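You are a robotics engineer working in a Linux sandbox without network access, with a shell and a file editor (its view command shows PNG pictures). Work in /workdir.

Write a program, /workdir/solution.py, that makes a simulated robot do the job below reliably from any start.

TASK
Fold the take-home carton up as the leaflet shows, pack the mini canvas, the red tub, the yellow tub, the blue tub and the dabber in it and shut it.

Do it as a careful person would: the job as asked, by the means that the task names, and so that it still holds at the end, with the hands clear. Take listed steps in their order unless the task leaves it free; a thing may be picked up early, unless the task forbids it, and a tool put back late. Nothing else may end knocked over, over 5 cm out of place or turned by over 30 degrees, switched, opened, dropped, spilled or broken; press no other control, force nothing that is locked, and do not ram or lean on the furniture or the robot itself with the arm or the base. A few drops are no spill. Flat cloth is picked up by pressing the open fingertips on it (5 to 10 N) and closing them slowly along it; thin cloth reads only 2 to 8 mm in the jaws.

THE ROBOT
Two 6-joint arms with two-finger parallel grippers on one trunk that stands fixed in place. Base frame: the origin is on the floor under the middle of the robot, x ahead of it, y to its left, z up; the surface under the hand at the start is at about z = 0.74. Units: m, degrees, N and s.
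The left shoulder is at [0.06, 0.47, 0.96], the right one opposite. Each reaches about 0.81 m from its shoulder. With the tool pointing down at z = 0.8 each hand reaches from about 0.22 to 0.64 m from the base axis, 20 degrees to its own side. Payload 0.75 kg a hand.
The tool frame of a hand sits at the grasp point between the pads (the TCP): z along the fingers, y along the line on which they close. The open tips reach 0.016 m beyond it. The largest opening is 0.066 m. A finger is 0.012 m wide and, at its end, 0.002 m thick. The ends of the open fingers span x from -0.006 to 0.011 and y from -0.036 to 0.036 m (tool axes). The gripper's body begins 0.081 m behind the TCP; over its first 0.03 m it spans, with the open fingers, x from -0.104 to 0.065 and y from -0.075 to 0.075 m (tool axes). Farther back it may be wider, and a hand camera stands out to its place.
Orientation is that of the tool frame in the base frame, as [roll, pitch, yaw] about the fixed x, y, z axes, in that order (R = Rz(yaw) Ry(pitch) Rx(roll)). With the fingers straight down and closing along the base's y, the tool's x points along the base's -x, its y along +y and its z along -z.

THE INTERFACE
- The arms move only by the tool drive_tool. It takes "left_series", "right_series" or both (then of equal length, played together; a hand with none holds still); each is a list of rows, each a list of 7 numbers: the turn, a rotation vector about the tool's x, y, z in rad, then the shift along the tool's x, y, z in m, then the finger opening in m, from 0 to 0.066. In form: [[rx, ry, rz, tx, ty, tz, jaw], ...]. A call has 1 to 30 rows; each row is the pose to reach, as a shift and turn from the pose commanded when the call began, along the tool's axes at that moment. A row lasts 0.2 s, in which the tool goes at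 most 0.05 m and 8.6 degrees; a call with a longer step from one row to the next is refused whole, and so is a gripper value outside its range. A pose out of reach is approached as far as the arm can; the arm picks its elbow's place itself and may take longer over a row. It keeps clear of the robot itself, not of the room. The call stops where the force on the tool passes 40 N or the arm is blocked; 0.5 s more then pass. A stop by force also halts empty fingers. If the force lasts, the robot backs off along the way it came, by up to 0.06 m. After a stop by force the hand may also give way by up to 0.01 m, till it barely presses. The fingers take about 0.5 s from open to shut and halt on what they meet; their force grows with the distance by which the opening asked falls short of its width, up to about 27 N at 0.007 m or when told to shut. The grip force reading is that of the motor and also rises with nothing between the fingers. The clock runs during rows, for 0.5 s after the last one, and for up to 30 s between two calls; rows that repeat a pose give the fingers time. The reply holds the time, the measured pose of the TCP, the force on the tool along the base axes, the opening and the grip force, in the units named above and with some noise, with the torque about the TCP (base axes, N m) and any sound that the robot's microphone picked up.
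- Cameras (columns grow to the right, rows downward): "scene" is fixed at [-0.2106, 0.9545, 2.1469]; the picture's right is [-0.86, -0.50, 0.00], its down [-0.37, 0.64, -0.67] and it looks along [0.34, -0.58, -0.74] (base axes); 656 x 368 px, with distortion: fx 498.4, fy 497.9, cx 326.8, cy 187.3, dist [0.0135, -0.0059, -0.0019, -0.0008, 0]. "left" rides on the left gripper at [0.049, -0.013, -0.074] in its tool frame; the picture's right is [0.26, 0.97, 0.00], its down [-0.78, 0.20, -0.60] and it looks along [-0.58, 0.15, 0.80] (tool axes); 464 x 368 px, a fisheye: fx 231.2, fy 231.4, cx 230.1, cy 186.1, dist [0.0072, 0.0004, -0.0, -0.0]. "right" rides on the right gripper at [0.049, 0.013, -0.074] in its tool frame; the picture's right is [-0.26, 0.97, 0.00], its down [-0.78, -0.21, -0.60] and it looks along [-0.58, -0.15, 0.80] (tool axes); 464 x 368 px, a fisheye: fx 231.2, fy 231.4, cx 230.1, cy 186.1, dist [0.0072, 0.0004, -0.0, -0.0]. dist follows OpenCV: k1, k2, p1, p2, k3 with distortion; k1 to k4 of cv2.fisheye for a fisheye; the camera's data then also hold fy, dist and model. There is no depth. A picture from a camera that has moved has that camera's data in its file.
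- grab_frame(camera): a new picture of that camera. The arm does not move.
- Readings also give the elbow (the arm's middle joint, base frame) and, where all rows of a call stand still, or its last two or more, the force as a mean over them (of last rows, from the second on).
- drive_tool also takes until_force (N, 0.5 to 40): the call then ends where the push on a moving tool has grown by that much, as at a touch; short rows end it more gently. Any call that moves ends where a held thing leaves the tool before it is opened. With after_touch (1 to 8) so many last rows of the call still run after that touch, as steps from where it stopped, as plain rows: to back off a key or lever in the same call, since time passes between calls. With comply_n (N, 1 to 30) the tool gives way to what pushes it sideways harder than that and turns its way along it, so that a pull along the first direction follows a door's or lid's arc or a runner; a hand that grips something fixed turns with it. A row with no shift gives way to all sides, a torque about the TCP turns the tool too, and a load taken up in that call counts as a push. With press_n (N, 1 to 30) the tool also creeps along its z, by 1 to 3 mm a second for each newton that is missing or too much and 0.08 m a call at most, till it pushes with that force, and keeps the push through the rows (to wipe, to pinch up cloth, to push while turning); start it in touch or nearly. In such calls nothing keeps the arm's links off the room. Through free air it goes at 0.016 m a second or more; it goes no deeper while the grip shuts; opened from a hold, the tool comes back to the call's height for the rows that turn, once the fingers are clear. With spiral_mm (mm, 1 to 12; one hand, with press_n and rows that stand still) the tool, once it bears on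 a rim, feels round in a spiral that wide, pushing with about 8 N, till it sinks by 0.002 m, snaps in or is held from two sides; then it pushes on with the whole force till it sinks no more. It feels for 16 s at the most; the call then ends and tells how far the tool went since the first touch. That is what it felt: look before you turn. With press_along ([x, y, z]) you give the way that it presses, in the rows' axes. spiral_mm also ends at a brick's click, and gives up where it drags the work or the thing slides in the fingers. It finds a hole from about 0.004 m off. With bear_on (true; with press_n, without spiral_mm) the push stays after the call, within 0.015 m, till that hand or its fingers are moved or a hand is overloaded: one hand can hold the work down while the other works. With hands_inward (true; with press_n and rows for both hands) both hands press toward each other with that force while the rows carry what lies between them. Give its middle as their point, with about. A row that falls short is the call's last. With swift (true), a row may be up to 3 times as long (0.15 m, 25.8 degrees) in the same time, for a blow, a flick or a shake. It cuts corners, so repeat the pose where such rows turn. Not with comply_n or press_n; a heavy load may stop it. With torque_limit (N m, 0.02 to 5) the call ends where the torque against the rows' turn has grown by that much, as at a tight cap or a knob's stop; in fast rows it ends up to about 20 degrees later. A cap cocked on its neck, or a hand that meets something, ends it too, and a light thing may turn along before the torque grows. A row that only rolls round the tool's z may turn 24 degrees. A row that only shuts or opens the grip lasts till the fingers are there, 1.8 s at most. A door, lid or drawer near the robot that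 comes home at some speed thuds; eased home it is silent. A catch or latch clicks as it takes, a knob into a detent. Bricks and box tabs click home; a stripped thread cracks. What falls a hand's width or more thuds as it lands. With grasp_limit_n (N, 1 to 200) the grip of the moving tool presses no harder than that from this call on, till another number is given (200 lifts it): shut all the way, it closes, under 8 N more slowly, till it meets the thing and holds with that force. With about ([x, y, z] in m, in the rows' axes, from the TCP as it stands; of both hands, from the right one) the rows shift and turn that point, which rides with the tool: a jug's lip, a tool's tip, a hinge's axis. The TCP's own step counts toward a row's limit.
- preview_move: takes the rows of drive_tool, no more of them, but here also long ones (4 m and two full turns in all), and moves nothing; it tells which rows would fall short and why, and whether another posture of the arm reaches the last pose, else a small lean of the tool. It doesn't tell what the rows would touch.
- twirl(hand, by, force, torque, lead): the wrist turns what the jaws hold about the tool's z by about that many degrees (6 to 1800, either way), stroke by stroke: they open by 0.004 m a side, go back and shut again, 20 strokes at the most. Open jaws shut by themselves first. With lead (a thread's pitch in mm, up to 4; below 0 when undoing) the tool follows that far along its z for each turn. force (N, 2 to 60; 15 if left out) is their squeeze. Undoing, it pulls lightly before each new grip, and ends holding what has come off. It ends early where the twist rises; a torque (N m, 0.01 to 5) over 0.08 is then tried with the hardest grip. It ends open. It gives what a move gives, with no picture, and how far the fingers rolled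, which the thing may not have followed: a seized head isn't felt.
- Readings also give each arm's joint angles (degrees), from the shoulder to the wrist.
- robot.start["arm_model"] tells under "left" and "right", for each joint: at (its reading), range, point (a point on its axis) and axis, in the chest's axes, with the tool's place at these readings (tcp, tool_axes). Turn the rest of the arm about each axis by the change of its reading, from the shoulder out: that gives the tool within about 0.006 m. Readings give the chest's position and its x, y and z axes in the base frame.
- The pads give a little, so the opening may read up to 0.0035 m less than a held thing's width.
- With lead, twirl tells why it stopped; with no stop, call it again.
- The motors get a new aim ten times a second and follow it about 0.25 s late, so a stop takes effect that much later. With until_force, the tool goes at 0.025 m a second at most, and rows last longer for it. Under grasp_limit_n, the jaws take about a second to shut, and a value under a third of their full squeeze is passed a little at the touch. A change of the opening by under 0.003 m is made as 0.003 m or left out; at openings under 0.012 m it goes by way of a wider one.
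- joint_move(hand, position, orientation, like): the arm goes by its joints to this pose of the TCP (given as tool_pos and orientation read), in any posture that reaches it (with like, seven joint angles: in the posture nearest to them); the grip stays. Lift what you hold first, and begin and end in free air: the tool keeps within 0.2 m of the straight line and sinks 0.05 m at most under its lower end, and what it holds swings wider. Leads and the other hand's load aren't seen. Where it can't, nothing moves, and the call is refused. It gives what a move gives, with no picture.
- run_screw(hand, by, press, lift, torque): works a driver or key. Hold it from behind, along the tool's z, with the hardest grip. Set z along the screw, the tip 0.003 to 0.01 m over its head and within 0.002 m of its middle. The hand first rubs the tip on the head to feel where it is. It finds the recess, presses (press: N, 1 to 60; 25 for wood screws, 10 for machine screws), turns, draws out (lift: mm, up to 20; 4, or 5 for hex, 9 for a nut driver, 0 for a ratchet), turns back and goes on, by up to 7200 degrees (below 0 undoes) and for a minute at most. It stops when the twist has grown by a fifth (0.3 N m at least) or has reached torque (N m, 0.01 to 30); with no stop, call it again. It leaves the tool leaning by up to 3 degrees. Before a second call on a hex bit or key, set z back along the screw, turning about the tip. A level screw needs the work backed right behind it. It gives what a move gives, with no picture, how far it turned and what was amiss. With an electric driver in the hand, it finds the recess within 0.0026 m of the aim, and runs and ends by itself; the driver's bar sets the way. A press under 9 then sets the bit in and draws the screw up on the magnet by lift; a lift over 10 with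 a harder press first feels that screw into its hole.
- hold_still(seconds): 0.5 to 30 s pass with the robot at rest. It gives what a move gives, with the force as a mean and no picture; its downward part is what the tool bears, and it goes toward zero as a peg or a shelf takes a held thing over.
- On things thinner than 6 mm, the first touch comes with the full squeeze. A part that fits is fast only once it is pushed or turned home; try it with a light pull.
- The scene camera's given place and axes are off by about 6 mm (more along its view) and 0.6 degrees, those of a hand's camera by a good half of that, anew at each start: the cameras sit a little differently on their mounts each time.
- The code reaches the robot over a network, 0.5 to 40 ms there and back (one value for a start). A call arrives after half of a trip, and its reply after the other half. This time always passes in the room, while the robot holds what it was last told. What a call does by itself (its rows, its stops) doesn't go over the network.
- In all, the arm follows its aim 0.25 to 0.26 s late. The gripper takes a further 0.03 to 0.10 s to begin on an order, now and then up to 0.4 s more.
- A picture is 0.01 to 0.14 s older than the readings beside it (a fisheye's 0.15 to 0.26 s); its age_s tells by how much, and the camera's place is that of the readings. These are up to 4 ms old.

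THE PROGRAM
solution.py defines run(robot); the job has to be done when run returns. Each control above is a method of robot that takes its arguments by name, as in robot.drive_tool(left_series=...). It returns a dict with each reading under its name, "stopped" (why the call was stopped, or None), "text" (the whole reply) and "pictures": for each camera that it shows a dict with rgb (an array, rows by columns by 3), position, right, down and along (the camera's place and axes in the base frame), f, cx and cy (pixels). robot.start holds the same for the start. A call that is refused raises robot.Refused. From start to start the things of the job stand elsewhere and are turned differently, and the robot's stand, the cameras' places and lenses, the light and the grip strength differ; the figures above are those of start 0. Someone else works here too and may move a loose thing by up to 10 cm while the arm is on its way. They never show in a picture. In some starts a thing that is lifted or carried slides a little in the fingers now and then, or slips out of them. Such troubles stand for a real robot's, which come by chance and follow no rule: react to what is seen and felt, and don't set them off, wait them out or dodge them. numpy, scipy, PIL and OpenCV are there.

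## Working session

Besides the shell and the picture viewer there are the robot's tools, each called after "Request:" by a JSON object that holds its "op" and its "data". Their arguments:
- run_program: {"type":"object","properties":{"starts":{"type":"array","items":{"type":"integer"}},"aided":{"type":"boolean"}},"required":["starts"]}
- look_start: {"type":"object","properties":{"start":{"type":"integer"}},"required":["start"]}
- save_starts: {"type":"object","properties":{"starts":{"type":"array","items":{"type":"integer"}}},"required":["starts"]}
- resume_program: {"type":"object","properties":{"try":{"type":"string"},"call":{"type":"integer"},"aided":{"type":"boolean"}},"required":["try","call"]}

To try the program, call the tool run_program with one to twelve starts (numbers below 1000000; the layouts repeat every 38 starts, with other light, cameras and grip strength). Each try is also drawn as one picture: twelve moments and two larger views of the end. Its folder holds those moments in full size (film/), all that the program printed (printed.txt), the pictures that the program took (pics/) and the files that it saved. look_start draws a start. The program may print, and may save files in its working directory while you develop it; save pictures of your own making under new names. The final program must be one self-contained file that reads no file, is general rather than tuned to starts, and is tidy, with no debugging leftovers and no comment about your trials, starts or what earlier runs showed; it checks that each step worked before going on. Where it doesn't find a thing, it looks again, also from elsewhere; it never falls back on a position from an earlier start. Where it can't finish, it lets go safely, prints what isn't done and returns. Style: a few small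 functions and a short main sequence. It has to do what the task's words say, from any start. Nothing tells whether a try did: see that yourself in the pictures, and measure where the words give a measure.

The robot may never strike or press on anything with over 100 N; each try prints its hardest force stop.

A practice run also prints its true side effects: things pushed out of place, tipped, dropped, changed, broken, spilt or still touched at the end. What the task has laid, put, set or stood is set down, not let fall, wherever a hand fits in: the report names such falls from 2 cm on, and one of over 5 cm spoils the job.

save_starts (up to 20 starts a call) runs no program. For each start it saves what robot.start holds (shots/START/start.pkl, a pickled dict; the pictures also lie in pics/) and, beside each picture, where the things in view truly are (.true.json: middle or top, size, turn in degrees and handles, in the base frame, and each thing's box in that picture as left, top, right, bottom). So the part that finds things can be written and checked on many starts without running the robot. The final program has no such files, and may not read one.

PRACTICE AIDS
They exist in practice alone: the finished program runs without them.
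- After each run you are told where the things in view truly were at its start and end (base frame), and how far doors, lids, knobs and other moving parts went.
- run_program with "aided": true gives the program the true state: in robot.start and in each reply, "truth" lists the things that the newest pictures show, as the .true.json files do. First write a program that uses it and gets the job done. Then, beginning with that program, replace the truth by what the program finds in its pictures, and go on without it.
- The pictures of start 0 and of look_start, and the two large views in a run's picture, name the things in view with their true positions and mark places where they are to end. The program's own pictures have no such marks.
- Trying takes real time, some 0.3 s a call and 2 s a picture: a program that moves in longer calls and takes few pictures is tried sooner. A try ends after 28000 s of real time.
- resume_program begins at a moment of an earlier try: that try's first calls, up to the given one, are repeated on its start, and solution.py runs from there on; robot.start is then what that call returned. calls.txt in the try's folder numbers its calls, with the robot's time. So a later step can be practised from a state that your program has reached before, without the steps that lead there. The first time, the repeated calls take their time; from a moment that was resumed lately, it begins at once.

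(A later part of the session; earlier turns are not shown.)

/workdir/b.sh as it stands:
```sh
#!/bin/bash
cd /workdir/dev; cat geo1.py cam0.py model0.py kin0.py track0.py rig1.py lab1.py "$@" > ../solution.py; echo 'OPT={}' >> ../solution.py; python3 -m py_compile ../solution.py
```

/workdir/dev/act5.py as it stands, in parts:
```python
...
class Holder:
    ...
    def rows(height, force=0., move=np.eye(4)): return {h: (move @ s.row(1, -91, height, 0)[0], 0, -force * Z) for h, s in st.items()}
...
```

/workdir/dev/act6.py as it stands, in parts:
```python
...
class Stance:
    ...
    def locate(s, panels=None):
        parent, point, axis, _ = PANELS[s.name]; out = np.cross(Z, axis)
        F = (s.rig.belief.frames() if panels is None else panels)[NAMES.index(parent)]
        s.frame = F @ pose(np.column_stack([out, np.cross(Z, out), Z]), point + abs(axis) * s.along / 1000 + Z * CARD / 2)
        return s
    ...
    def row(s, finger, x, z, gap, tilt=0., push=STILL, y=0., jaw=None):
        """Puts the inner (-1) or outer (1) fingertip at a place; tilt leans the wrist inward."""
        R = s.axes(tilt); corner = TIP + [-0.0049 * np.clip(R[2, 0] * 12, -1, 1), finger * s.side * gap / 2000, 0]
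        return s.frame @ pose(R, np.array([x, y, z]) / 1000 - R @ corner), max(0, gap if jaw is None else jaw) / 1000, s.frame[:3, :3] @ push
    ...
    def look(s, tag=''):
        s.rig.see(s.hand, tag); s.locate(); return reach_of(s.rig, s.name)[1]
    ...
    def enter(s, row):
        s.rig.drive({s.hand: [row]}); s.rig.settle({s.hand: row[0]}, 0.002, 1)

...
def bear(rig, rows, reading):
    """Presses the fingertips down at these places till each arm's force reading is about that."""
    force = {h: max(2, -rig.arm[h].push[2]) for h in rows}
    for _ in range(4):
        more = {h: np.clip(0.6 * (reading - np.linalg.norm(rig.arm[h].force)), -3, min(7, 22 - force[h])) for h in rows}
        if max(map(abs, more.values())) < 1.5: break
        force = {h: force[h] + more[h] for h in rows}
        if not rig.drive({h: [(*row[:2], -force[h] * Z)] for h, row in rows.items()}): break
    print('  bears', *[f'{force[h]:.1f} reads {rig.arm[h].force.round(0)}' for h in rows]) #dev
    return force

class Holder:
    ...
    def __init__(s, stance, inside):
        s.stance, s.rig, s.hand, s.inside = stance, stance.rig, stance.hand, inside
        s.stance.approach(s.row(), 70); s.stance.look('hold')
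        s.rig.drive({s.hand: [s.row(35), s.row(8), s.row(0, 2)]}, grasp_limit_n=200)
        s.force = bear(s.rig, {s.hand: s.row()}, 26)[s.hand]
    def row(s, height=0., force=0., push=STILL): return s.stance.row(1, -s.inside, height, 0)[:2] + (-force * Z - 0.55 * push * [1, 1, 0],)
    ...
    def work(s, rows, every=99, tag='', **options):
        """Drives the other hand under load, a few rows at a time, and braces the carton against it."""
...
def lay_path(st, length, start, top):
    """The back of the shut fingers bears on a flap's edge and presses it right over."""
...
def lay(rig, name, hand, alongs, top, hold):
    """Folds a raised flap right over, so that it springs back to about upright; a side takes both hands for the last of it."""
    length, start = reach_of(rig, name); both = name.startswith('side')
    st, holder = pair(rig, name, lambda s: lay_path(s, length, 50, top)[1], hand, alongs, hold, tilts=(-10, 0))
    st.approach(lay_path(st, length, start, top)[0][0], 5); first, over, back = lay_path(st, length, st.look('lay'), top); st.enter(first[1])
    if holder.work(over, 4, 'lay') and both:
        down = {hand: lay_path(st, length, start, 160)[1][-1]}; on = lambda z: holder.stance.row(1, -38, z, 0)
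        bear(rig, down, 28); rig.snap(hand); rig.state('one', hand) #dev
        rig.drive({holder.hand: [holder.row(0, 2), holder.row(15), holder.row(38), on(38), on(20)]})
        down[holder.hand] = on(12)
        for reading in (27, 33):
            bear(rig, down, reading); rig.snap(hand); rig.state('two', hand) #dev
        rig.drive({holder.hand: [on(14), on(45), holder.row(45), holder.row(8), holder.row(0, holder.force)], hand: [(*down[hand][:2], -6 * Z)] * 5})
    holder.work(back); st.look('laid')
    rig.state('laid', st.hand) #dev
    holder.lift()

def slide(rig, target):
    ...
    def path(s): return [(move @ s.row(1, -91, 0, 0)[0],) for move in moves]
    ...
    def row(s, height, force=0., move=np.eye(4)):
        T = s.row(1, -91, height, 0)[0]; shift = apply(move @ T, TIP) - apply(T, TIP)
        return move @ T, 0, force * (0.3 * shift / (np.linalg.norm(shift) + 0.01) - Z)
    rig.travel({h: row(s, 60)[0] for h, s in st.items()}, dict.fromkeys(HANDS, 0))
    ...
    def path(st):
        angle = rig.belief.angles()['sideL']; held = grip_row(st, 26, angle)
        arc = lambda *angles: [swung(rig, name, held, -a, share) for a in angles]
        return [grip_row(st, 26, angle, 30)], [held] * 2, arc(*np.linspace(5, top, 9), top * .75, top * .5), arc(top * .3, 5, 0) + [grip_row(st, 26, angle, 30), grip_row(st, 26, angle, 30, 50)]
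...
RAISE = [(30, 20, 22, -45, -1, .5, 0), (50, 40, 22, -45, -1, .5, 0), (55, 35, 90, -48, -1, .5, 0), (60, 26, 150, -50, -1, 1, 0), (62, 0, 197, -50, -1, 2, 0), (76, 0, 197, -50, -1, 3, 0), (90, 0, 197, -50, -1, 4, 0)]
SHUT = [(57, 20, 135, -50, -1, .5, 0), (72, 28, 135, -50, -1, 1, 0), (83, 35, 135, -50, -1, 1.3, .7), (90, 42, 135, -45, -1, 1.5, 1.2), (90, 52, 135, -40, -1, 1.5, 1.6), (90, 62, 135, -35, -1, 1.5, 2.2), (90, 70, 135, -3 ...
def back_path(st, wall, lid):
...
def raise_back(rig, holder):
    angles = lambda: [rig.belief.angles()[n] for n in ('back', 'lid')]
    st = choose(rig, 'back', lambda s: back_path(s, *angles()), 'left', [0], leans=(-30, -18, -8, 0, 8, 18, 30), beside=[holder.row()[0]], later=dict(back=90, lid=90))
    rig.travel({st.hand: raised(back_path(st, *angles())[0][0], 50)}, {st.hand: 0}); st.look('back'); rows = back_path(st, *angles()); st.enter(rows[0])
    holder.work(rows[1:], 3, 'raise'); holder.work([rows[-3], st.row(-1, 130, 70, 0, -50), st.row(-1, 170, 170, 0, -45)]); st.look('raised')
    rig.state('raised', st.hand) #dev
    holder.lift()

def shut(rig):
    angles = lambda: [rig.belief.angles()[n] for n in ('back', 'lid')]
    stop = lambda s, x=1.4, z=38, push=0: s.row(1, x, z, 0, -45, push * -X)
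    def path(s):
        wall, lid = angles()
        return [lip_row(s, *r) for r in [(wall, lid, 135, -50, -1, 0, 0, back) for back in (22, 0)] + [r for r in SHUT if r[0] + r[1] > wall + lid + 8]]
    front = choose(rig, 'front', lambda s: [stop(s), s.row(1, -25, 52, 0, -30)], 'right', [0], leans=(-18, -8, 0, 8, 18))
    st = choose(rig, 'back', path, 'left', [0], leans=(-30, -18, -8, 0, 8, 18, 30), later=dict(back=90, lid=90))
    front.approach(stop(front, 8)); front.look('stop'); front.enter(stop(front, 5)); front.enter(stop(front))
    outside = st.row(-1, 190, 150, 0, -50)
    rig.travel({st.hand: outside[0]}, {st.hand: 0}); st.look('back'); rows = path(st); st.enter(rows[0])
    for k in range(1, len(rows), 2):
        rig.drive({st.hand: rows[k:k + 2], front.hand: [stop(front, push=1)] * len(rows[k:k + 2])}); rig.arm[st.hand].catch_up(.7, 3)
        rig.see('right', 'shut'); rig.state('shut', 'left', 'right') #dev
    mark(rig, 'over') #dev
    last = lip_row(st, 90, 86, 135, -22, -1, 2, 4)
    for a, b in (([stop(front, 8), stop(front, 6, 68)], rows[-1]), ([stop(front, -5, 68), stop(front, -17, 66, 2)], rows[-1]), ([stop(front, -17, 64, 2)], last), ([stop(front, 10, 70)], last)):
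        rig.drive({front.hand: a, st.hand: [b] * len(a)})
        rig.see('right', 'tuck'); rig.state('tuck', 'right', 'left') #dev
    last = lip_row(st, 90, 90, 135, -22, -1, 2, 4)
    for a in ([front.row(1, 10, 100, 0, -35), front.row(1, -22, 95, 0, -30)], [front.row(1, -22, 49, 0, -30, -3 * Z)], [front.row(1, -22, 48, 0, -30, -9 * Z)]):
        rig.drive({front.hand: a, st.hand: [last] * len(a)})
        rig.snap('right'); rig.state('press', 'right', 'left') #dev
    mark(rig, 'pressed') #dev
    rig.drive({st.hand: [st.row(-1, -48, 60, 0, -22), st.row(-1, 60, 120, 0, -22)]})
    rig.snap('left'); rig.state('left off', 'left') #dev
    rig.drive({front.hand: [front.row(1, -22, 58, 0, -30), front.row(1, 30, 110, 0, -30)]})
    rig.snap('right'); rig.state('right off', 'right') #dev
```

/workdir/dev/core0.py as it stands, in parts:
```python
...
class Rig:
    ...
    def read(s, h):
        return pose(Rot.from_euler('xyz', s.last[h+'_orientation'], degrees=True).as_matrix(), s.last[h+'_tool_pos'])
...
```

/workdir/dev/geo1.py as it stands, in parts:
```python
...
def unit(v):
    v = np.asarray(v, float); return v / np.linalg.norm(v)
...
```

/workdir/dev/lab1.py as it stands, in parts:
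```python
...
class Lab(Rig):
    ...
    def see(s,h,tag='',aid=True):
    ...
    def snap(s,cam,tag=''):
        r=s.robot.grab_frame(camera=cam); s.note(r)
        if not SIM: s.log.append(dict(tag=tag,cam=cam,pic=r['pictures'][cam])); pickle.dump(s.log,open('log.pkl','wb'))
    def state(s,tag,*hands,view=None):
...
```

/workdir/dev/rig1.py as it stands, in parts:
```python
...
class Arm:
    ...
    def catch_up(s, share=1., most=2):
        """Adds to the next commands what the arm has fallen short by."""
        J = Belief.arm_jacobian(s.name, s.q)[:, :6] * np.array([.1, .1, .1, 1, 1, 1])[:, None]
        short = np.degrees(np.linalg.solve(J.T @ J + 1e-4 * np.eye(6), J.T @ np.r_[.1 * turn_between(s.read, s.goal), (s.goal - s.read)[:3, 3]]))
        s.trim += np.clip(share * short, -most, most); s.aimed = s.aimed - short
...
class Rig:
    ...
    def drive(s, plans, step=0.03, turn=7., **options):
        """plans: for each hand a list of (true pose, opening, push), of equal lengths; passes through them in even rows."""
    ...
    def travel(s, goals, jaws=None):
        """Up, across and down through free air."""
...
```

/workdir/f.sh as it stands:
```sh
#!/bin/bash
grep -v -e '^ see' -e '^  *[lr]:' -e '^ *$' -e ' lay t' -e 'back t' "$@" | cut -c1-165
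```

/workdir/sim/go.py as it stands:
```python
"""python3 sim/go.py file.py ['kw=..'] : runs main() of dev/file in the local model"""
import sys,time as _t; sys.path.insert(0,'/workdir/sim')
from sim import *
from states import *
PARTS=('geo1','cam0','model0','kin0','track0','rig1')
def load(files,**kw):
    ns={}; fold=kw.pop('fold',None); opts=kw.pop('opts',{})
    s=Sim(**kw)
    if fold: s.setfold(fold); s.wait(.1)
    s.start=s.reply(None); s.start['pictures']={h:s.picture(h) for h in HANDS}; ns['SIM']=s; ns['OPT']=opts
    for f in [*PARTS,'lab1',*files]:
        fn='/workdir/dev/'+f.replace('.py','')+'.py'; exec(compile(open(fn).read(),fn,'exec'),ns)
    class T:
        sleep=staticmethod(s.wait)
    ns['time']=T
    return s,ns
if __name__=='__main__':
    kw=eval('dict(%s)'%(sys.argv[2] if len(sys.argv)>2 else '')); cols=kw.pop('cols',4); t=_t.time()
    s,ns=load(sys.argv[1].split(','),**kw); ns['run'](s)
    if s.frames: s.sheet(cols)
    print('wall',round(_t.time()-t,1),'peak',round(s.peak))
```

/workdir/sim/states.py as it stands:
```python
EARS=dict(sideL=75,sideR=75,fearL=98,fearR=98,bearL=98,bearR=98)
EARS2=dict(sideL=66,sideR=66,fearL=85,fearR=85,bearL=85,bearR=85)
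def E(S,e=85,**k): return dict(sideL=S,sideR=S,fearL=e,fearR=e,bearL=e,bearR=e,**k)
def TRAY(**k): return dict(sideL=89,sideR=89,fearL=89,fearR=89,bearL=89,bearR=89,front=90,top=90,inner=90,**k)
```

```bash
cd /workdir; python3 - <<'EOF'
s=open('dev/act6.py').read()
def rep(a,b):
    global s
    assert a in s,a; s=s.replace(a,b)
rep('''    """Presses the fingertips down at these places till each arm's force reading is about that."""
    force = {h: max(2, -rig.arm[h].push[2]) for h in rows}''','''    """Presses the way that these rows push till each arm's force reading is about that."""
    force = {h: max(2, np.linalg.norm(rig.arm[h].push)) for h in rows}''')
rep("[(*row[:2], -force[h] * Z)]","[(*row[:2], force[h] * unit(row[2]))]")
rep("bear(s.rig, {s.hand: s.row()}, 26)[s.hand]","bear(s.rig, {s.hand: s.row(0, 1)}, 28)[s.hand]")
rep('''        down = {hand: lay_path(st, length, start, 160)[1][-1]}; on = lambda z: holder.stance.row(1, -38, z, 0)
        bear(rig, down, 28); rig.snap(hand); rig.state('one', hand) #dev
''','''        st.look('over'); holder.stance.locate(); slant = np.array([-.3, 0, -1]); on = lambda z: holder.stance.row(1, -38, z, 0, push=slant)
        rig.state('over', hand) #dev
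        holder.work([lay_path(st, length, start, a)[1][-1] for a in (148, 155)])
        down = {hand: st.row(-1, -36, 14, 0, 18 - st.tilt, slant)}
        bear(rig, down, 32); rig.snap(hand); rig.state('one', hand) #dev
''')
rep("holder.row(38), on(38), on(20)]","holder.row(38), on(38), on(24)]")
rep("[(*down[hand][:2], -6 * Z)] * 5","[(*down[hand][:2], 7 * down[hand][2])] * 5")
rep("force * (0.3 * shift","force * (0.55 * shift")
open('dev/act6.py','w').write(s)
EOF
(python3 sim/go.py act6,h2 "C=(.405,-.07,0),off=1,edge=.26,cols=7,mu_f=.6,mu_t=.4,ear=1,neg=-100,fold=dict(sideL=50),opts=dict(upto='sideL',view=dict(az=-98,el=14,at=(-50,0,40),width=.3,size=(220,180)))" | ./f.sh | grep -v stance > scratch/o1.txt; cp scratch/a.png scratch/b.png ) & python3 sim/go.py act6,h2 "C=(.385,-.11,0),off=1,edge=.26,cols=7,mu_f=.6,mu_t=.4,ear=1,fold=TRAY(),opts=dict(view=dict(az=-8,el=10,at=(0,60,90),width=.5,size=(220,180)))" | ./f.sh; wait; cat scratch/o1.txt
```

```text
 stance wingR right along 155 lean 15 tilt 0 side 1 score 11.2
 stance wingR left along 235 lean -16 tilt -7 side 1 score 5.1
 stance wingR right along 155 lean 15 tilt 0 side 1 score 11.2
  bears 15.1 reads [-5. -9. 25.]
SCOOP wingR lean -16 N9 F14 g4.6 5.1 -0.1 -> 19.9 [0.387, -0.109] 1
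SCOOP wingR lean -16 N0 F5 g1.7 1.9 19.7 -> 41.9 [0.393, -0.105] 3
== mark 31 scoopwingR
 stance wingR right along 180 lean 30 tilt 0 side 1 score 12.6
 stance wingR left along 270 lean -8 tilt -10 side -1 score 3.3
 stance wingR right along 160 lean 30 tilt 0 side 1 score 10.4
  bears 13.8 reads [ -6. -11.  23.]
#46 laid t=48.1 | l [105 265 55] e[0 1 -0] F[-4 4 5] gap 0.0/17 | front=90 top=90 inner=90 sideL=90 fearL=90 bearL=89 sideR=90 fearR=90 bearR=89 wingR=95 | [0.394, -
== mark 47 wingR
 stance wingL right along 195 lean -30 tilt -15 side -1 score 10.7
 stance wingL left along 235 lean 8 tilt -7 side -1 score -5.1
 stance wingL right along 155 lean -30 tilt 0 side -1 score 9.9
  bears 15.2 reads [ -6. -10.  24.]
SCOOP wingL lean 8 N9 F13 g4.3 4.7 0.5 -> 35.4 [0.393, -0.101] 1
SCOOP wingL lean 8 N0 F5 g1.0 1.3 35.1 -> 45.4 [0.391, -0.1] 0
== mark 79 scoopwingL
 stance wingL right along 160 lean -30 tilt 0 side -1 score 10.5
 stance wingL left along 270 lean 8 tilt 0 side 1 score 8.9
 stance wingL right along 160 lean -30 tilt 0 side -1 score 10.5
  bears 13.4 reads [ -6. -10.  22.]
#93 laid t=96.0 | l [-113 261  63] e[-1 0 -0] F[4 -5 -8] gap 0.0/17 | wingL=94 | [0.391, -0.098, 0.742] -1 0
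== mark 94 wingL
 stance flap right along 20 lean -15 tilt 30 side 1 score 6.1
 stance flap left along 30 lean 0 tilt -7 side 1 score 4.3
 stance flap right along -20 lean -15 tilt 15 side 1 score 4.9
  bears 13.6 reads [ -6. -10.  23.]
SCOOP flap lean 0 N9 F12 g5.2 5.5 0.1 -> 24.0 [0.389, -0.099] -1
SCOOP flap lean 0 N0 F5 g1.5 1.3 23.8 -> 44.1 [0.389, -0.1] -2
== mark 125 scoopflap
 stance flap right along 0 lean 0 tilt 30 side 1 score 9.8
 stance flap left along 30 lean 18 tilt -10 side 1 score 5.2
 stance flap right along 0 lean 0 tilt 30 side 1 score 6.9
  bears 12.9 reads [ -6. -11.  22.]
#139 laid t=141.5 | l [25 365 59] e[-0 1 -0] F[4 -2 -6] gap 0.0/17 | flap=89 | [0.387, -0.114, 0.742] -2 0
== mark 140 flap
 stance sideL right along -30 lean -30 tilt 0 side -1 score 7.7
 stance wingL left along 250 lean 18 tilt 0 side -1 score 11.9
 stance sideL right along -30 lean -30 tilt 0 side -1 score 7.7
  bears 16.2 reads [-5. -6. 26.]
#152 grip t=153.8 | l [-85 245 24] e[-0 0 -1] F[-0 1 4] gap 2.7/10 | hold 25 | | [0.389, -0.112, 0.742] -2 0
#154 lid t=156.9 | l [-85 223 85] e[1 2 -0] F[4 -4 -6] gap 2.7/10 | hold 24 | back=19 lid=8 | [0.389, -0.112, 0.742] -2 0
#156 t=158.6 | l [-83 200 131] e[-1 -1 0] F[1 -1 -6] gap 30.0/0 | hold 24 | back=10 lid=1 | [0.389, -0.112, 0.741] -2 0
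#157 lifted t=158.8 | l [-85 199 131] e[-1 -1 0] F[1 -1 -6] gap 30.0/0 | | [0.389, -0.112, 0.742] -2 0
 stance back left along 0 lean 0 tilt 0 side 1 score 14.3
#162 raise t=164.5 | l [-1 129 199] e[-1 -0 -1] F[-4 6 3] gap 0.0/10 | hold 23 | back=51 lid=40 | [0.39, -0.113, 0.742] -2 0
#164 raise t=166.4 | l [5 112 46] e[5 -3 15] F[-7 12 13] gap 0.0/10 | hold 24 | back=75 lid=20 | [0.39, -0.113, 0.742] -2 0
#166 raise t=167.3 | l [5 98 48] e[5 -0 12] F[-8 17 17] gap 0.0/10 | hold 24 | back=91 lid=23 | [0.39, -0.113, 0.741] -2 0
#168 t=169.8 | l [-1 268 173] e[0 0 -0] F[2 -3 -6] gap 0.0/10 | hold 24 | back=40 lid=15 | [0.391, -0.113, 0.741] -2 0
        {('left:rail', 'lid'): np.float64(0.1)}
#169 raised t=170.1 | l [-0 268 173] e[0 0 -0] F[2 -3 -6] gap 0.0/10 | | [0.391, -0.113, 0.741] -2 0
== mark 170 back
 stance front right along 0 lean 0 tilt 0 side -1 score 13.6
 stance back left along 0 lean -8 tilt 0 side 1 score 9.4
#182 shut t=182.2 | l [3 137 85] e[-2 -0 -4] F[-1 2 -2] gap 0.0/10 | hold 6 | back=37 lid=53 | [0.391, -0.113, 0.742] -2 0
#184 shut t=183.5 | l [3 94 91] e[6 6 -1] F[-6 13 8] gap 0.0/10 | hold 6 | back=62 lid=58 bearL=116 wingL=96 bearR=114 wingR=97 | [0.397, -0.118, 0.742] -3 0
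#186 shut t=184.7 | l [3 71 88] e[10 2 7] F[-4 11 10] gap 0.0/10 | hold 5 | back=77 bearL=147 wingL=114 bearR=146 wingR=115 | [0.401, -0.121, 0.741] -4 0
#188 shut t=185.8 | l [-7 27 66] e[-13 -6 -10] F[-3 7 6] gap 0.0/10 | hold 3 | back=92 lid=75 bearL=174 wingL=99 bearR=173 wingR=100 | [0.39, -0.114, 0.742] -1 0
#190 shut t=186.8 | l [-1 7 70] e[-6 -1 -2] F[-4 8 7] gap 0.0/10 | hold 3 | | [0.391, -0.114, 0.742] -1 0
== mark 190 over
#192 tuck t=188.1 | r [-2 -102  70] e[0 -1 -0] F[6 5 -9] gap 0.0/10 | hold 11 | | [0.391, -0.114, 0.742] -1 0
       top>flap[0,0,1] top>fearL[0,0,-2] top>fearR[0,0,-2] wingL>bearL[-2,0,0] wingR>bearR[2,0,0] 
#194 tuck t=189.2 | r [-2 -84 68] e[0 -1 -1] F[-5 -8 7] gap 0.0/10 | hold 11 | back=89 lid=79 flap=105 | [0.392, -0.11, 0.742] -1 0
   !! 195 left hand out of reach: row 2 joint 1 at its end [-60.  71.  21.  -6.  66. -58.]
#196 tuck t=190.4 | r [-3 -73 65] e[-2 4 -1] F[-4 -5 5] gap 0.0/10 | hold 5 | back=81 lid=71 flap=89 bearL=166 wingL=106 bearR=165 wingR=107 | [0.392, -0.114, 0.742]
       top>fearL[0,0,-2] top>fearR[0,0,-2] wingL>bearL[-2,0,0] wingR>bearR[2,0,-1] ql[-60, 69, 12, -5, 71, -59] 
   !! 197 left hand out of reach: row 1 too far
#198 tuck t=191.3 | r [-0 -105  70] e[0 -1 -0] F[6 6 -9] gap 0.0/10 | hold 5 | | [0.392, -0.114, 0.742] -2 0
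       top>fearL[0,0,-2] top>fearR[0,0,-2] wingL>bearL[-2,0,-1] wingR>bearR[2,0,-1] ql[-60, 69, 12, -5, 71, -59] 
#200 press t=192.6 | r [-2 -70 97] e[-1 0 -0] F[-5 -5 6] gap 0.0/10 | hold 8 | flap=91 | [0.392, -0.118, 0.742] -2 0
       top>fearL[0,0,-2] top>fearR[0,0,-2] wingL>bearL[-2,0,-1] wingR>bearR[2,0,-1] ql[-61, 69, 12, -5, 70, -59] 
#202 press t=193.5 | r [-5 -71 47] e[-3 -1 -5] F[-0 -1 5] gap 0.0/10 | hold 8 | flap=89 | [0.392, -0.118, 0.742] -2 0
       top>fearL[0,0,-2] top>fearR[0,0,-2] wingL>bearL[-2,0,-1] wingR>bearR[2,0,-1] ql[-61, 69, 12, -5, 70, -59] 
#204 press t=194.2 | r [-7 -73 40] e[-6 -3 -11] F[0 -1 8] gap 0.0/10 | hold 8 | | [0.392, -0.118, 0.742] -2 0
== mark 204 pressed
#206 left off t=196.3 | l [4 164 123] e[-0 0 0] F[5 -6 -6] gap 0.0/10 | back=46 lid=54 bearL=99 wingL=94 bearR=98 wingR=95 | [0.392, -0.118, 0.742] -2 0
#208 right off t=197.6 | r [-1 -122 113] e[0 -0 -0] F[7 6 -8] gap 0.0/10 | | [0.392, -0.118, 0.742] -2 0
== mark 208 shut
#212 end t=202.1 | l [-81 446 174] e[-0 1 -0] F[7 -4 -7] gap 0.0/10 | bearL=97 bearR=97 | [0.392, -0.118, 0.741] -2 0
== mark 212 end
wall 91.3 peak 28
  bears 13.3 reads [-7. 11. 22.]
#13 over t=13.3 | r [-67 -58 20] e[-7 0 1] F[-9 -4 12] gap 0.0/18 | sideL=142 fearL=-3 bearL=-3 | [0.406, -0.071, 0.741] 0 0
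  bears 22.0 reads [-7. -3. 25.]
#18 one t=16.3 | r [-69 -57 18] e[7 -2 0] F[-7 -3 25] gap 0.0/19 | sideL=144 fearL=-8 bearL=-9 | [0.424, -0.068, 0.741] 3 0
  bears 22.0 reads [-2.  1. 13.] 18.9 reads [-8.  7. 24.]
#24 two t=20.8 | r [-89 -61  3] e[12 -7 -14] F[-2 1 13] gap 0.0/17 | fearL=-5 bearL=-5 | [0.447, -0.064, 0.741] 5 0
  bears 22.0 reads [-1.  1. 10.] 22.0 reads [-9.  7. 27.]
#26 two t=21.5 | r [-93 -62  1] e[12 -9 -16] F[-1 1 10] gap 0.0/17 | | [0.45, -0.063, 0.741] 6 0
#29 laid t=25.8 | r [-170 -45  70] e[-1 -0 -0] F[4 5 -8] gap 0.0/17 | sideL=79 fearL=-0 bearL=-0 | [0.457, -0.063, 0.742] 6 0
== mark 30 sideL
== mark 30 end
wall 23.3 peak 29
```

```bash
cd /workdir; python3 - <<'EOF'
s=open('dev/act6.py').read()
def rep(a,b):
    global s
    assert a in s,a; s=s.replace(a,b)
rep("(90, 52, 135, -40, -1, 1.5, 1.6), (90, 62, 135, -35, -1, 1.5, 2.2), (90, 70, 135, -30, -1, 1.5, 2.6), (90, 77, 135, -26, -1, 1.5, 3)","(90, 52, 135, -45, -1, 1.5, 1.6), (90, 62, 135, -42, -1, 1.5, 2.2), (90, 70, 135, -40, -1, 1.5, 2.6), (90, 77, 135, -38, -1, 1.5, 3)")
rep("135, -22, -1","135, -38, -1")
rep("[st.row(-1, -48, 60, 0, -22), st.row(-1, 60, 120, 0, -22)]","[st.row(-1, -48, 60, 0, -38), st.row(-1, 60, 120, 0, -38)]")
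rep('''    outside = st.row(-1, 190, 150, 0, -50)
    rig.travel({st.hand: outside[0]}, {st.hand: 0}); st.look('back'); rows = path(st); st.enter(rows[0])''','''    rig.travel({st.hand: st.row(-1, 210, 200, 0, -30)[0]}, {st.hand: 0}); rig.drive({st.hand: [st.row(-1, 170, 110, 0, -50)]})
    st.look('back'); rows = path(st); st.enter(rows[0])''')
rep("st.row(-1, 130, 70, 0, -50), st.row(-1, 170, 170, 0, -45)]","st.row(-1, 130, 70, 0, -50), st.row(-1, 210, 200, 0, -30)]")
open('dev/act6.py','w').write(s)
EOF
python3 sim/go.py act6,h2 "C=(.385,-.10,0),off=1,edge=.26,cols=7,mu_f=.6,mu_t=.4,ear=1,fold=TRAY(wingL=94,wingR=92,flap=89),opts=dict(fixed=1,view=dict(az=-8,el=10,at=(0,60,90),width=.5,size=(220,180)))" | ./f.sh
```

```text
 stance sideL right along -30 lean -30 tilt 0 side -1 score 7.7
 stance wingL left along 250 lean 18 tilt 0 side -1 score 11.9
 stance sideL right along -30 lean -30 tilt 0 side -1 score 7.7
  bears 16.5 reads [-5. -6. 26.]
#12 grip t=11.4 | l [-86 246 24] e[-1 0 -1] F[0 1 5] gap 2.7/10 | hold 25 | front=90 top=90 inner=90 flap=89 sideL=90 fearL=90 bearL=89 wingL=92 sideR=90 fearR=90 be
#14 lid t=14.5 | l [-85 223 85] e[0 1 -0] F[4 -5 -7] gap 2.7/10 | hold 25 | back=19 lid=8 | [0.386, -0.1, 0.742] 0 0
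#16 t=16.2 | l [-82 200 131] e[-0 -0 0] F[1 -1 -6] gap 30.0/0 | hold 24 | back=10 lid=0 wingL=94 | [0.386, -0.1, 0.741] 0 0
#17 lifted t=16.4 | l [-83 200 130] e[-1 -0 0] F[1 -1 -6] gap 30.0/0 | | [0.386, -0.1, 0.741] 0 0
 stance back left along 0 lean 0 tilt 0 side 1 score 14.3
#22 raise t=22.2 | l [-1 128 199] e[-1 -0 -1] F[-4 6 3] gap 0.0/10 | hold 24 | back=51 lid=40 | [0.387, -0.1, 0.741] 0 0
#24 raise t=24.1 | l [4 110 47] e[4 -4 15] F[-6 12 13] gap 0.0/10 | hold 24 | back=76 lid=20 | [0.387, -0.1, 0.741] 0 0
#26 raise t=25.0 | l [5 99 48] e[4 0 13] F[-9 19 18] gap 0.0/10 | hold 24 | back=91 lid=22 | [0.387, -0.101, 0.741] 0 0
#28 t=27.9 | l [-1 308 203] e[0 0 -0] F[2 -3 -7] gap 0.0/10 | hold 24 | back=40 lid=15 | [0.388, -0.101, 0.742] 0 0
#29 raised t=28.1 | l [0 307 202] e[0 0 -0] F[2 -3 -7] gap 0.0/10 | | [0.388, -0.101, 0.741] 0 0
== mark 30 back
 stance front right along 0 lean 0 tilt 0 side -1 score 13.6
 stance back left along 0 lean 0 tilt 0 side 1 score 14.5
#41 shut t=39.1 | l [-1 135 85] e[-1 -0 -3] F[-1 2 -2] gap 0.0/10 | hold 10 | lid=49 | [0.388, -0.1, 0.742] 0 0
#43 shut t=40.5 | l [-2 82 90] e[1 1 -2] F[-5 10 7] gap 0.0/10 | hold 9 | back=72 lid=53 bearL=100 bearR=99 | [0.389, -0.1, 0.742] -1 0
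#45 shut t=41.6 | l [-1 71 88] e[8 4 8] F[-7 15 13] gap 0.0/10 | hold 9 | back=80 lid=51 bearL=125 wingL=92 bearR=115 | [0.396, -0.108, 0.742] -1 0
#47 shut t=42.7 | l [-2 51 77] e[12 6 3] F[-2 6 6] gap 0.0/10 | hold 7 | back=88 lid=63 bearL=101 wingL=97 bearR=92 | [0.4, -0.112, 0.742] -2 0
#49 shut t=43.7 | l [-4 5 71] e[-4 -7 -1] F[-4 14 14] gap 0.0/10 | hold 8 | back=91 lid=77 flap=96 bearL=90 wingL=94 | [0.388, -0.104, 0.742] 1 0
== mark 49 over
#51 tuck t=45.0 | r [-1 -100  71] e[1 -0 1] F[6 5 -8] gap 0.0/10 | hold 9 | back=89 lid=79 flap=92 bearR=90 | [0.388, -0.104, 0.741] 1 0
       inner>flap[0,1,3] 
#53 tuck t=46.2 | r [-0 -84 65] e[0 -2 -3] F[-6 -9 5] gap 0.0/10 | hold 5 | lid=82 flap=104 | [0.387, -0.099, 0.742] 1 0
#55 tuck t=47.3 | r [-1 -82 54] e[6 -13 -12] F[-2 -9 -2] gap 0.0/10 | hold 21 | lid=85 flap=117 | [0.392, -0.111, 0.742] 3 0
#57 tuck t=48.2 | r [-1 -92 74] e[1 1 1] F[7 6 -9] gap 0.0/10 | hold 8 | lid=92 flap=89 bearR=91 | [0.384, -0.112, 0.741] 2 0
       base>wingL[0,1,2] base>wingR[0,1,4] lid>bearL[-1,0,-9] lid>bearR[1,0,-9] 
#59 press t=49.5 | r [2 -48 99] e[-0 2 1] F[-5 -4 6] gap 0.0/10 | hold 15 | back=90 bearL=94 bearR=94 | [0.383, -0.126, 0.741] 3 0
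       base>wingL[0,0,2] base>wingR[0,0,3] lid>bearL[0,-1,-7] lid>bearR[0,-1,-7] 
#61 press t=50.4 | r [-1 -49 47] e[-3 0 -4] F[-0 -1 5] gap 0.0/10 | hold 15 | | [0.383, -0.126, 0.742] 3 0
       base>wingL[0,0,2] base>wingR[0,0,3] lid>bearL[0,-1,-7] lid>bearR[0,-1,-7] 
#63 press t=51.1 | r [-2 -51 44] e[-4 -1 -6] F[-1 -1 10] gap 0.0/10 | hold 14 | bearL=92 bearR=92 | [0.383, -0.126, 0.742] 3 0
== mark 63 pressed
#65 left off t=53.2 | l [-1 177 109] e[-15 -6 -14] F[5 -7 -7] gap 0.0/10 | bearL=90 bearR=90 | [0.383, -0.126, 0.742] 3 0
#67 right off t=54.5 | r [1 -92 114] e[1 1 1] F[7 5 -8] gap 0.0/10 | back=41 lid=44 | [0.384, -0.135, 0.741] 3 0
== mark 67 shut
#71 end t=58.8 | l [-33 468 174] e[0 1 -0] F[6 -5 -7] gap 0.0/10 | back=44 lid=48 | [0.384, -0.135, 0.742] 3 0
== mark 71 end
wall 24.2 peak 31
```

View /workdir/scratch/a.png

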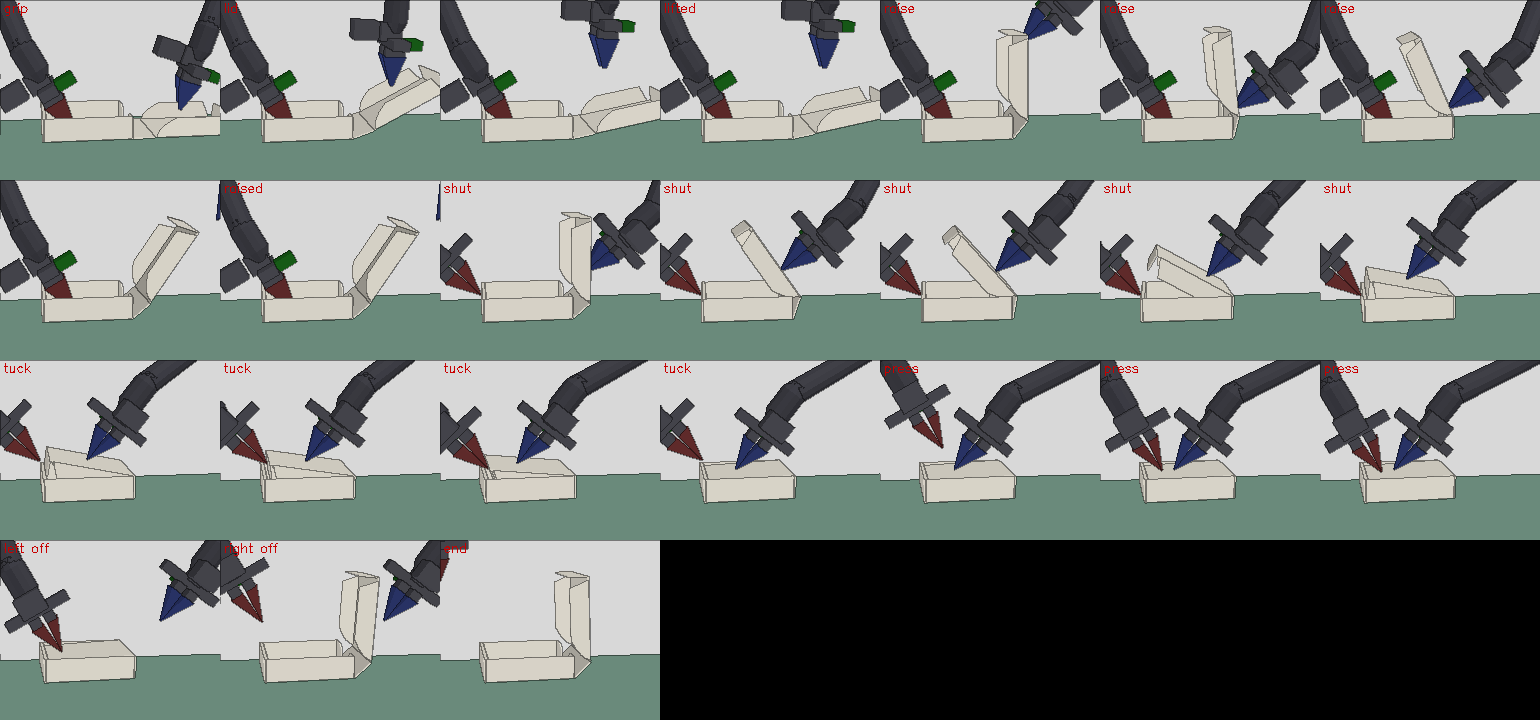

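```bash
cd /workdir; python3 - <<'EOF'
s=open('dev/act6.py').read()
def rep(a,b):
    global s
    assert a in s,a; s=s.replace(a,b)
i=s.index('SHUT = '); j=s.index('\n',i)
s=s[:i]+"SHUT = [(57, 20, 138, -68, -1, .5, 0), (72, 28, 138, -60, -1, 1, 0), (84, 34, 138, -50, -1, 1.5, .5), (90, 42, 138, -45, -1, 1.5, 1.2), (90, 52, 138, -45, -1, 1.5, 1.6), (90, 62, 136, -42, -1, 1.2, 2.2), (90, 70, 135, -40, -1, 1, 2.6), (90, 76, 135, -38, -1, .8, 2.8)]"+s[j:]
rep("(wall, lid, 135, -50, -1, 0, 0, back)","(wall, lid, 138, -68, -1, 0, 0, back)")
rep("[st.row(-1, 170, 110, 0, -50)]","[st.row(-1, 170, 110, 0, -60)]")
rep("135, -38, -1, 2, 4)","135, -38, -1, .5, 4)")
rep("rig.arm[st.hand].catch_up(.7, 3)\n        rig.see('right', 'shut')","rig.arm[st.hand].catch_up(.4, 1)\n        rig.see('right', 'shut')")
open('dev/act6.py','w').write(s)
EOF
python3 sim/go.py act6,h2 "C=(.385,-.10,0),off=1,edge=.26,cols=7,mu_f=.6,mu_t=.4,ear=1,fold=TRAY(wingL=94,wingR=92,flap=89),opts=dict(fixed=1,view=dict(az=-8,el=10,at=(0,60,90),width=.5,size=(220,180)))" | ./f.sh | sed -n '/mark .* back/,$p'; ./b.sh act6.py h2.py
```

```text
== mark 30 back
 stance front right along 0 lean 0 tilt 0 side -1 score 13.6
 stance back left along 0 lean 0 tilt 0 side 1 score 14.3
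#40 shut t=38.8 | l [-0 132 85] e[-1 -0 -1] F[-0 1 -5] gap 0.0/10 | hold 10 | back=55 lid=24 | [0.387, -0.098, 0.742] 0 0
#42 shut t=40.4 | l [-0 79 91] e[-1 -1 1] F[-5 8 5] gap 0.0/10 | hold 9 | back=81 lid=39 | [0.387, -0.098, 0.742] 0 0
#44 shut t=41.5 | l [0 59 78] e[-1 -1 -0] F[-4 8 7] gap 0.0/10 | hold 10 | back=89 lid=56 | [0.387, -0.098, 0.742] 0 0
#46 shut t=42.6 | l [0 34 69] e[0 2 -5] F[-4 7 6] gap 0.0/10 | hold 9 | back=90 lid=74 | [0.388, -0.098, 0.742] 0 0
#48 shut t=43.6 | l [2 13 70] e[2 2 -2] F[-4 8 6] gap 0.0/10 | hold 9 | lid=77 flap=92 | [0.388, -0.099, 0.742] 0 0
== mark 48 over
#50 tuck t=44.9 | r [ 2 -104  71] e[1 -0 1] F[6 5 -8] gap 0.0/10 | hold 8 | flap=89 | [0.387, -0.1, 0.742] 0 0
#52 tuck t=46.1 | r [1 -84 69] e[0 1 0] F[-6 -8 6] gap 0.0/10 | hold 8 | back=88 lid=80 flap=102 | [0.387, -0.096, 0.741] 0 0
#54 tuck t=47.2 | r [-1 -80 60] e[5 -6 -7] F[-2 -7 1] gap 0.0/10 | hold 17 | back=90 flap=121 | [0.394, -0.107, 0.742] 0 0
#56 tuck t=48.1 | r [3 -98 72] e[1 1 1] F[6 6 -9] gap 0.0/10 | hold 6 | lid=90 flap=90 | [0.39, -0.108, 0.742] -1 0
#58 press t=49.4 | r [-2 -57 98] e[-0 2 1] F[-5 -4 6] gap 0.0/10 | hold 11 | lid=92 bearL=92 bearR=92 | [0.391, -0.117, 0.742] -1 0
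       base>wingR[0,0,1] lid>bearL[-1,0,-8] lid>bearR[1,0,-8] 
#60 press t=50.3 | r [-5 -59 47] e[-3 0 -4] F[-0 -1 5] gap 0.0/10 | hold 11 | | [0.391, -0.117, 0.742] -1 0
       base>wingR[0,0,1] lid>bearL[-1,0,-8] lid>bearR[1,0,-8] 
#62 press t=51.0 | r [-6 -60 45] e[-3 -1 -5] F[-1 -2 11] gap 0.0/10 | hold 10 | | [0.391, -0.117, 0.742] -1 0
== mark 62 pressed
#64 left off t=53.1 | l [-4 175 125] e[2 0 2] F[6 -7 -6] gap 0.0/10 | bearL=90 bearR=90 | [0.391, -0.118, 0.741] -1 0
#66 right off t=54.4 | r [-2 -101 113] e[1 1 1] F[6 6 -8] gap 0.0/10 | back=44 lid=47 | [0.391, -0.126, 0.742] 0 0
== mark 66 shut
#70 end t=58.7 | l [-65 457 174] e[0 1 -0] F[7 -5 -7] gap 0.0/10 | | [0.391, -0.126, 0.741] 0 0
== mark 70 end
wall 29.1 peak 28
```

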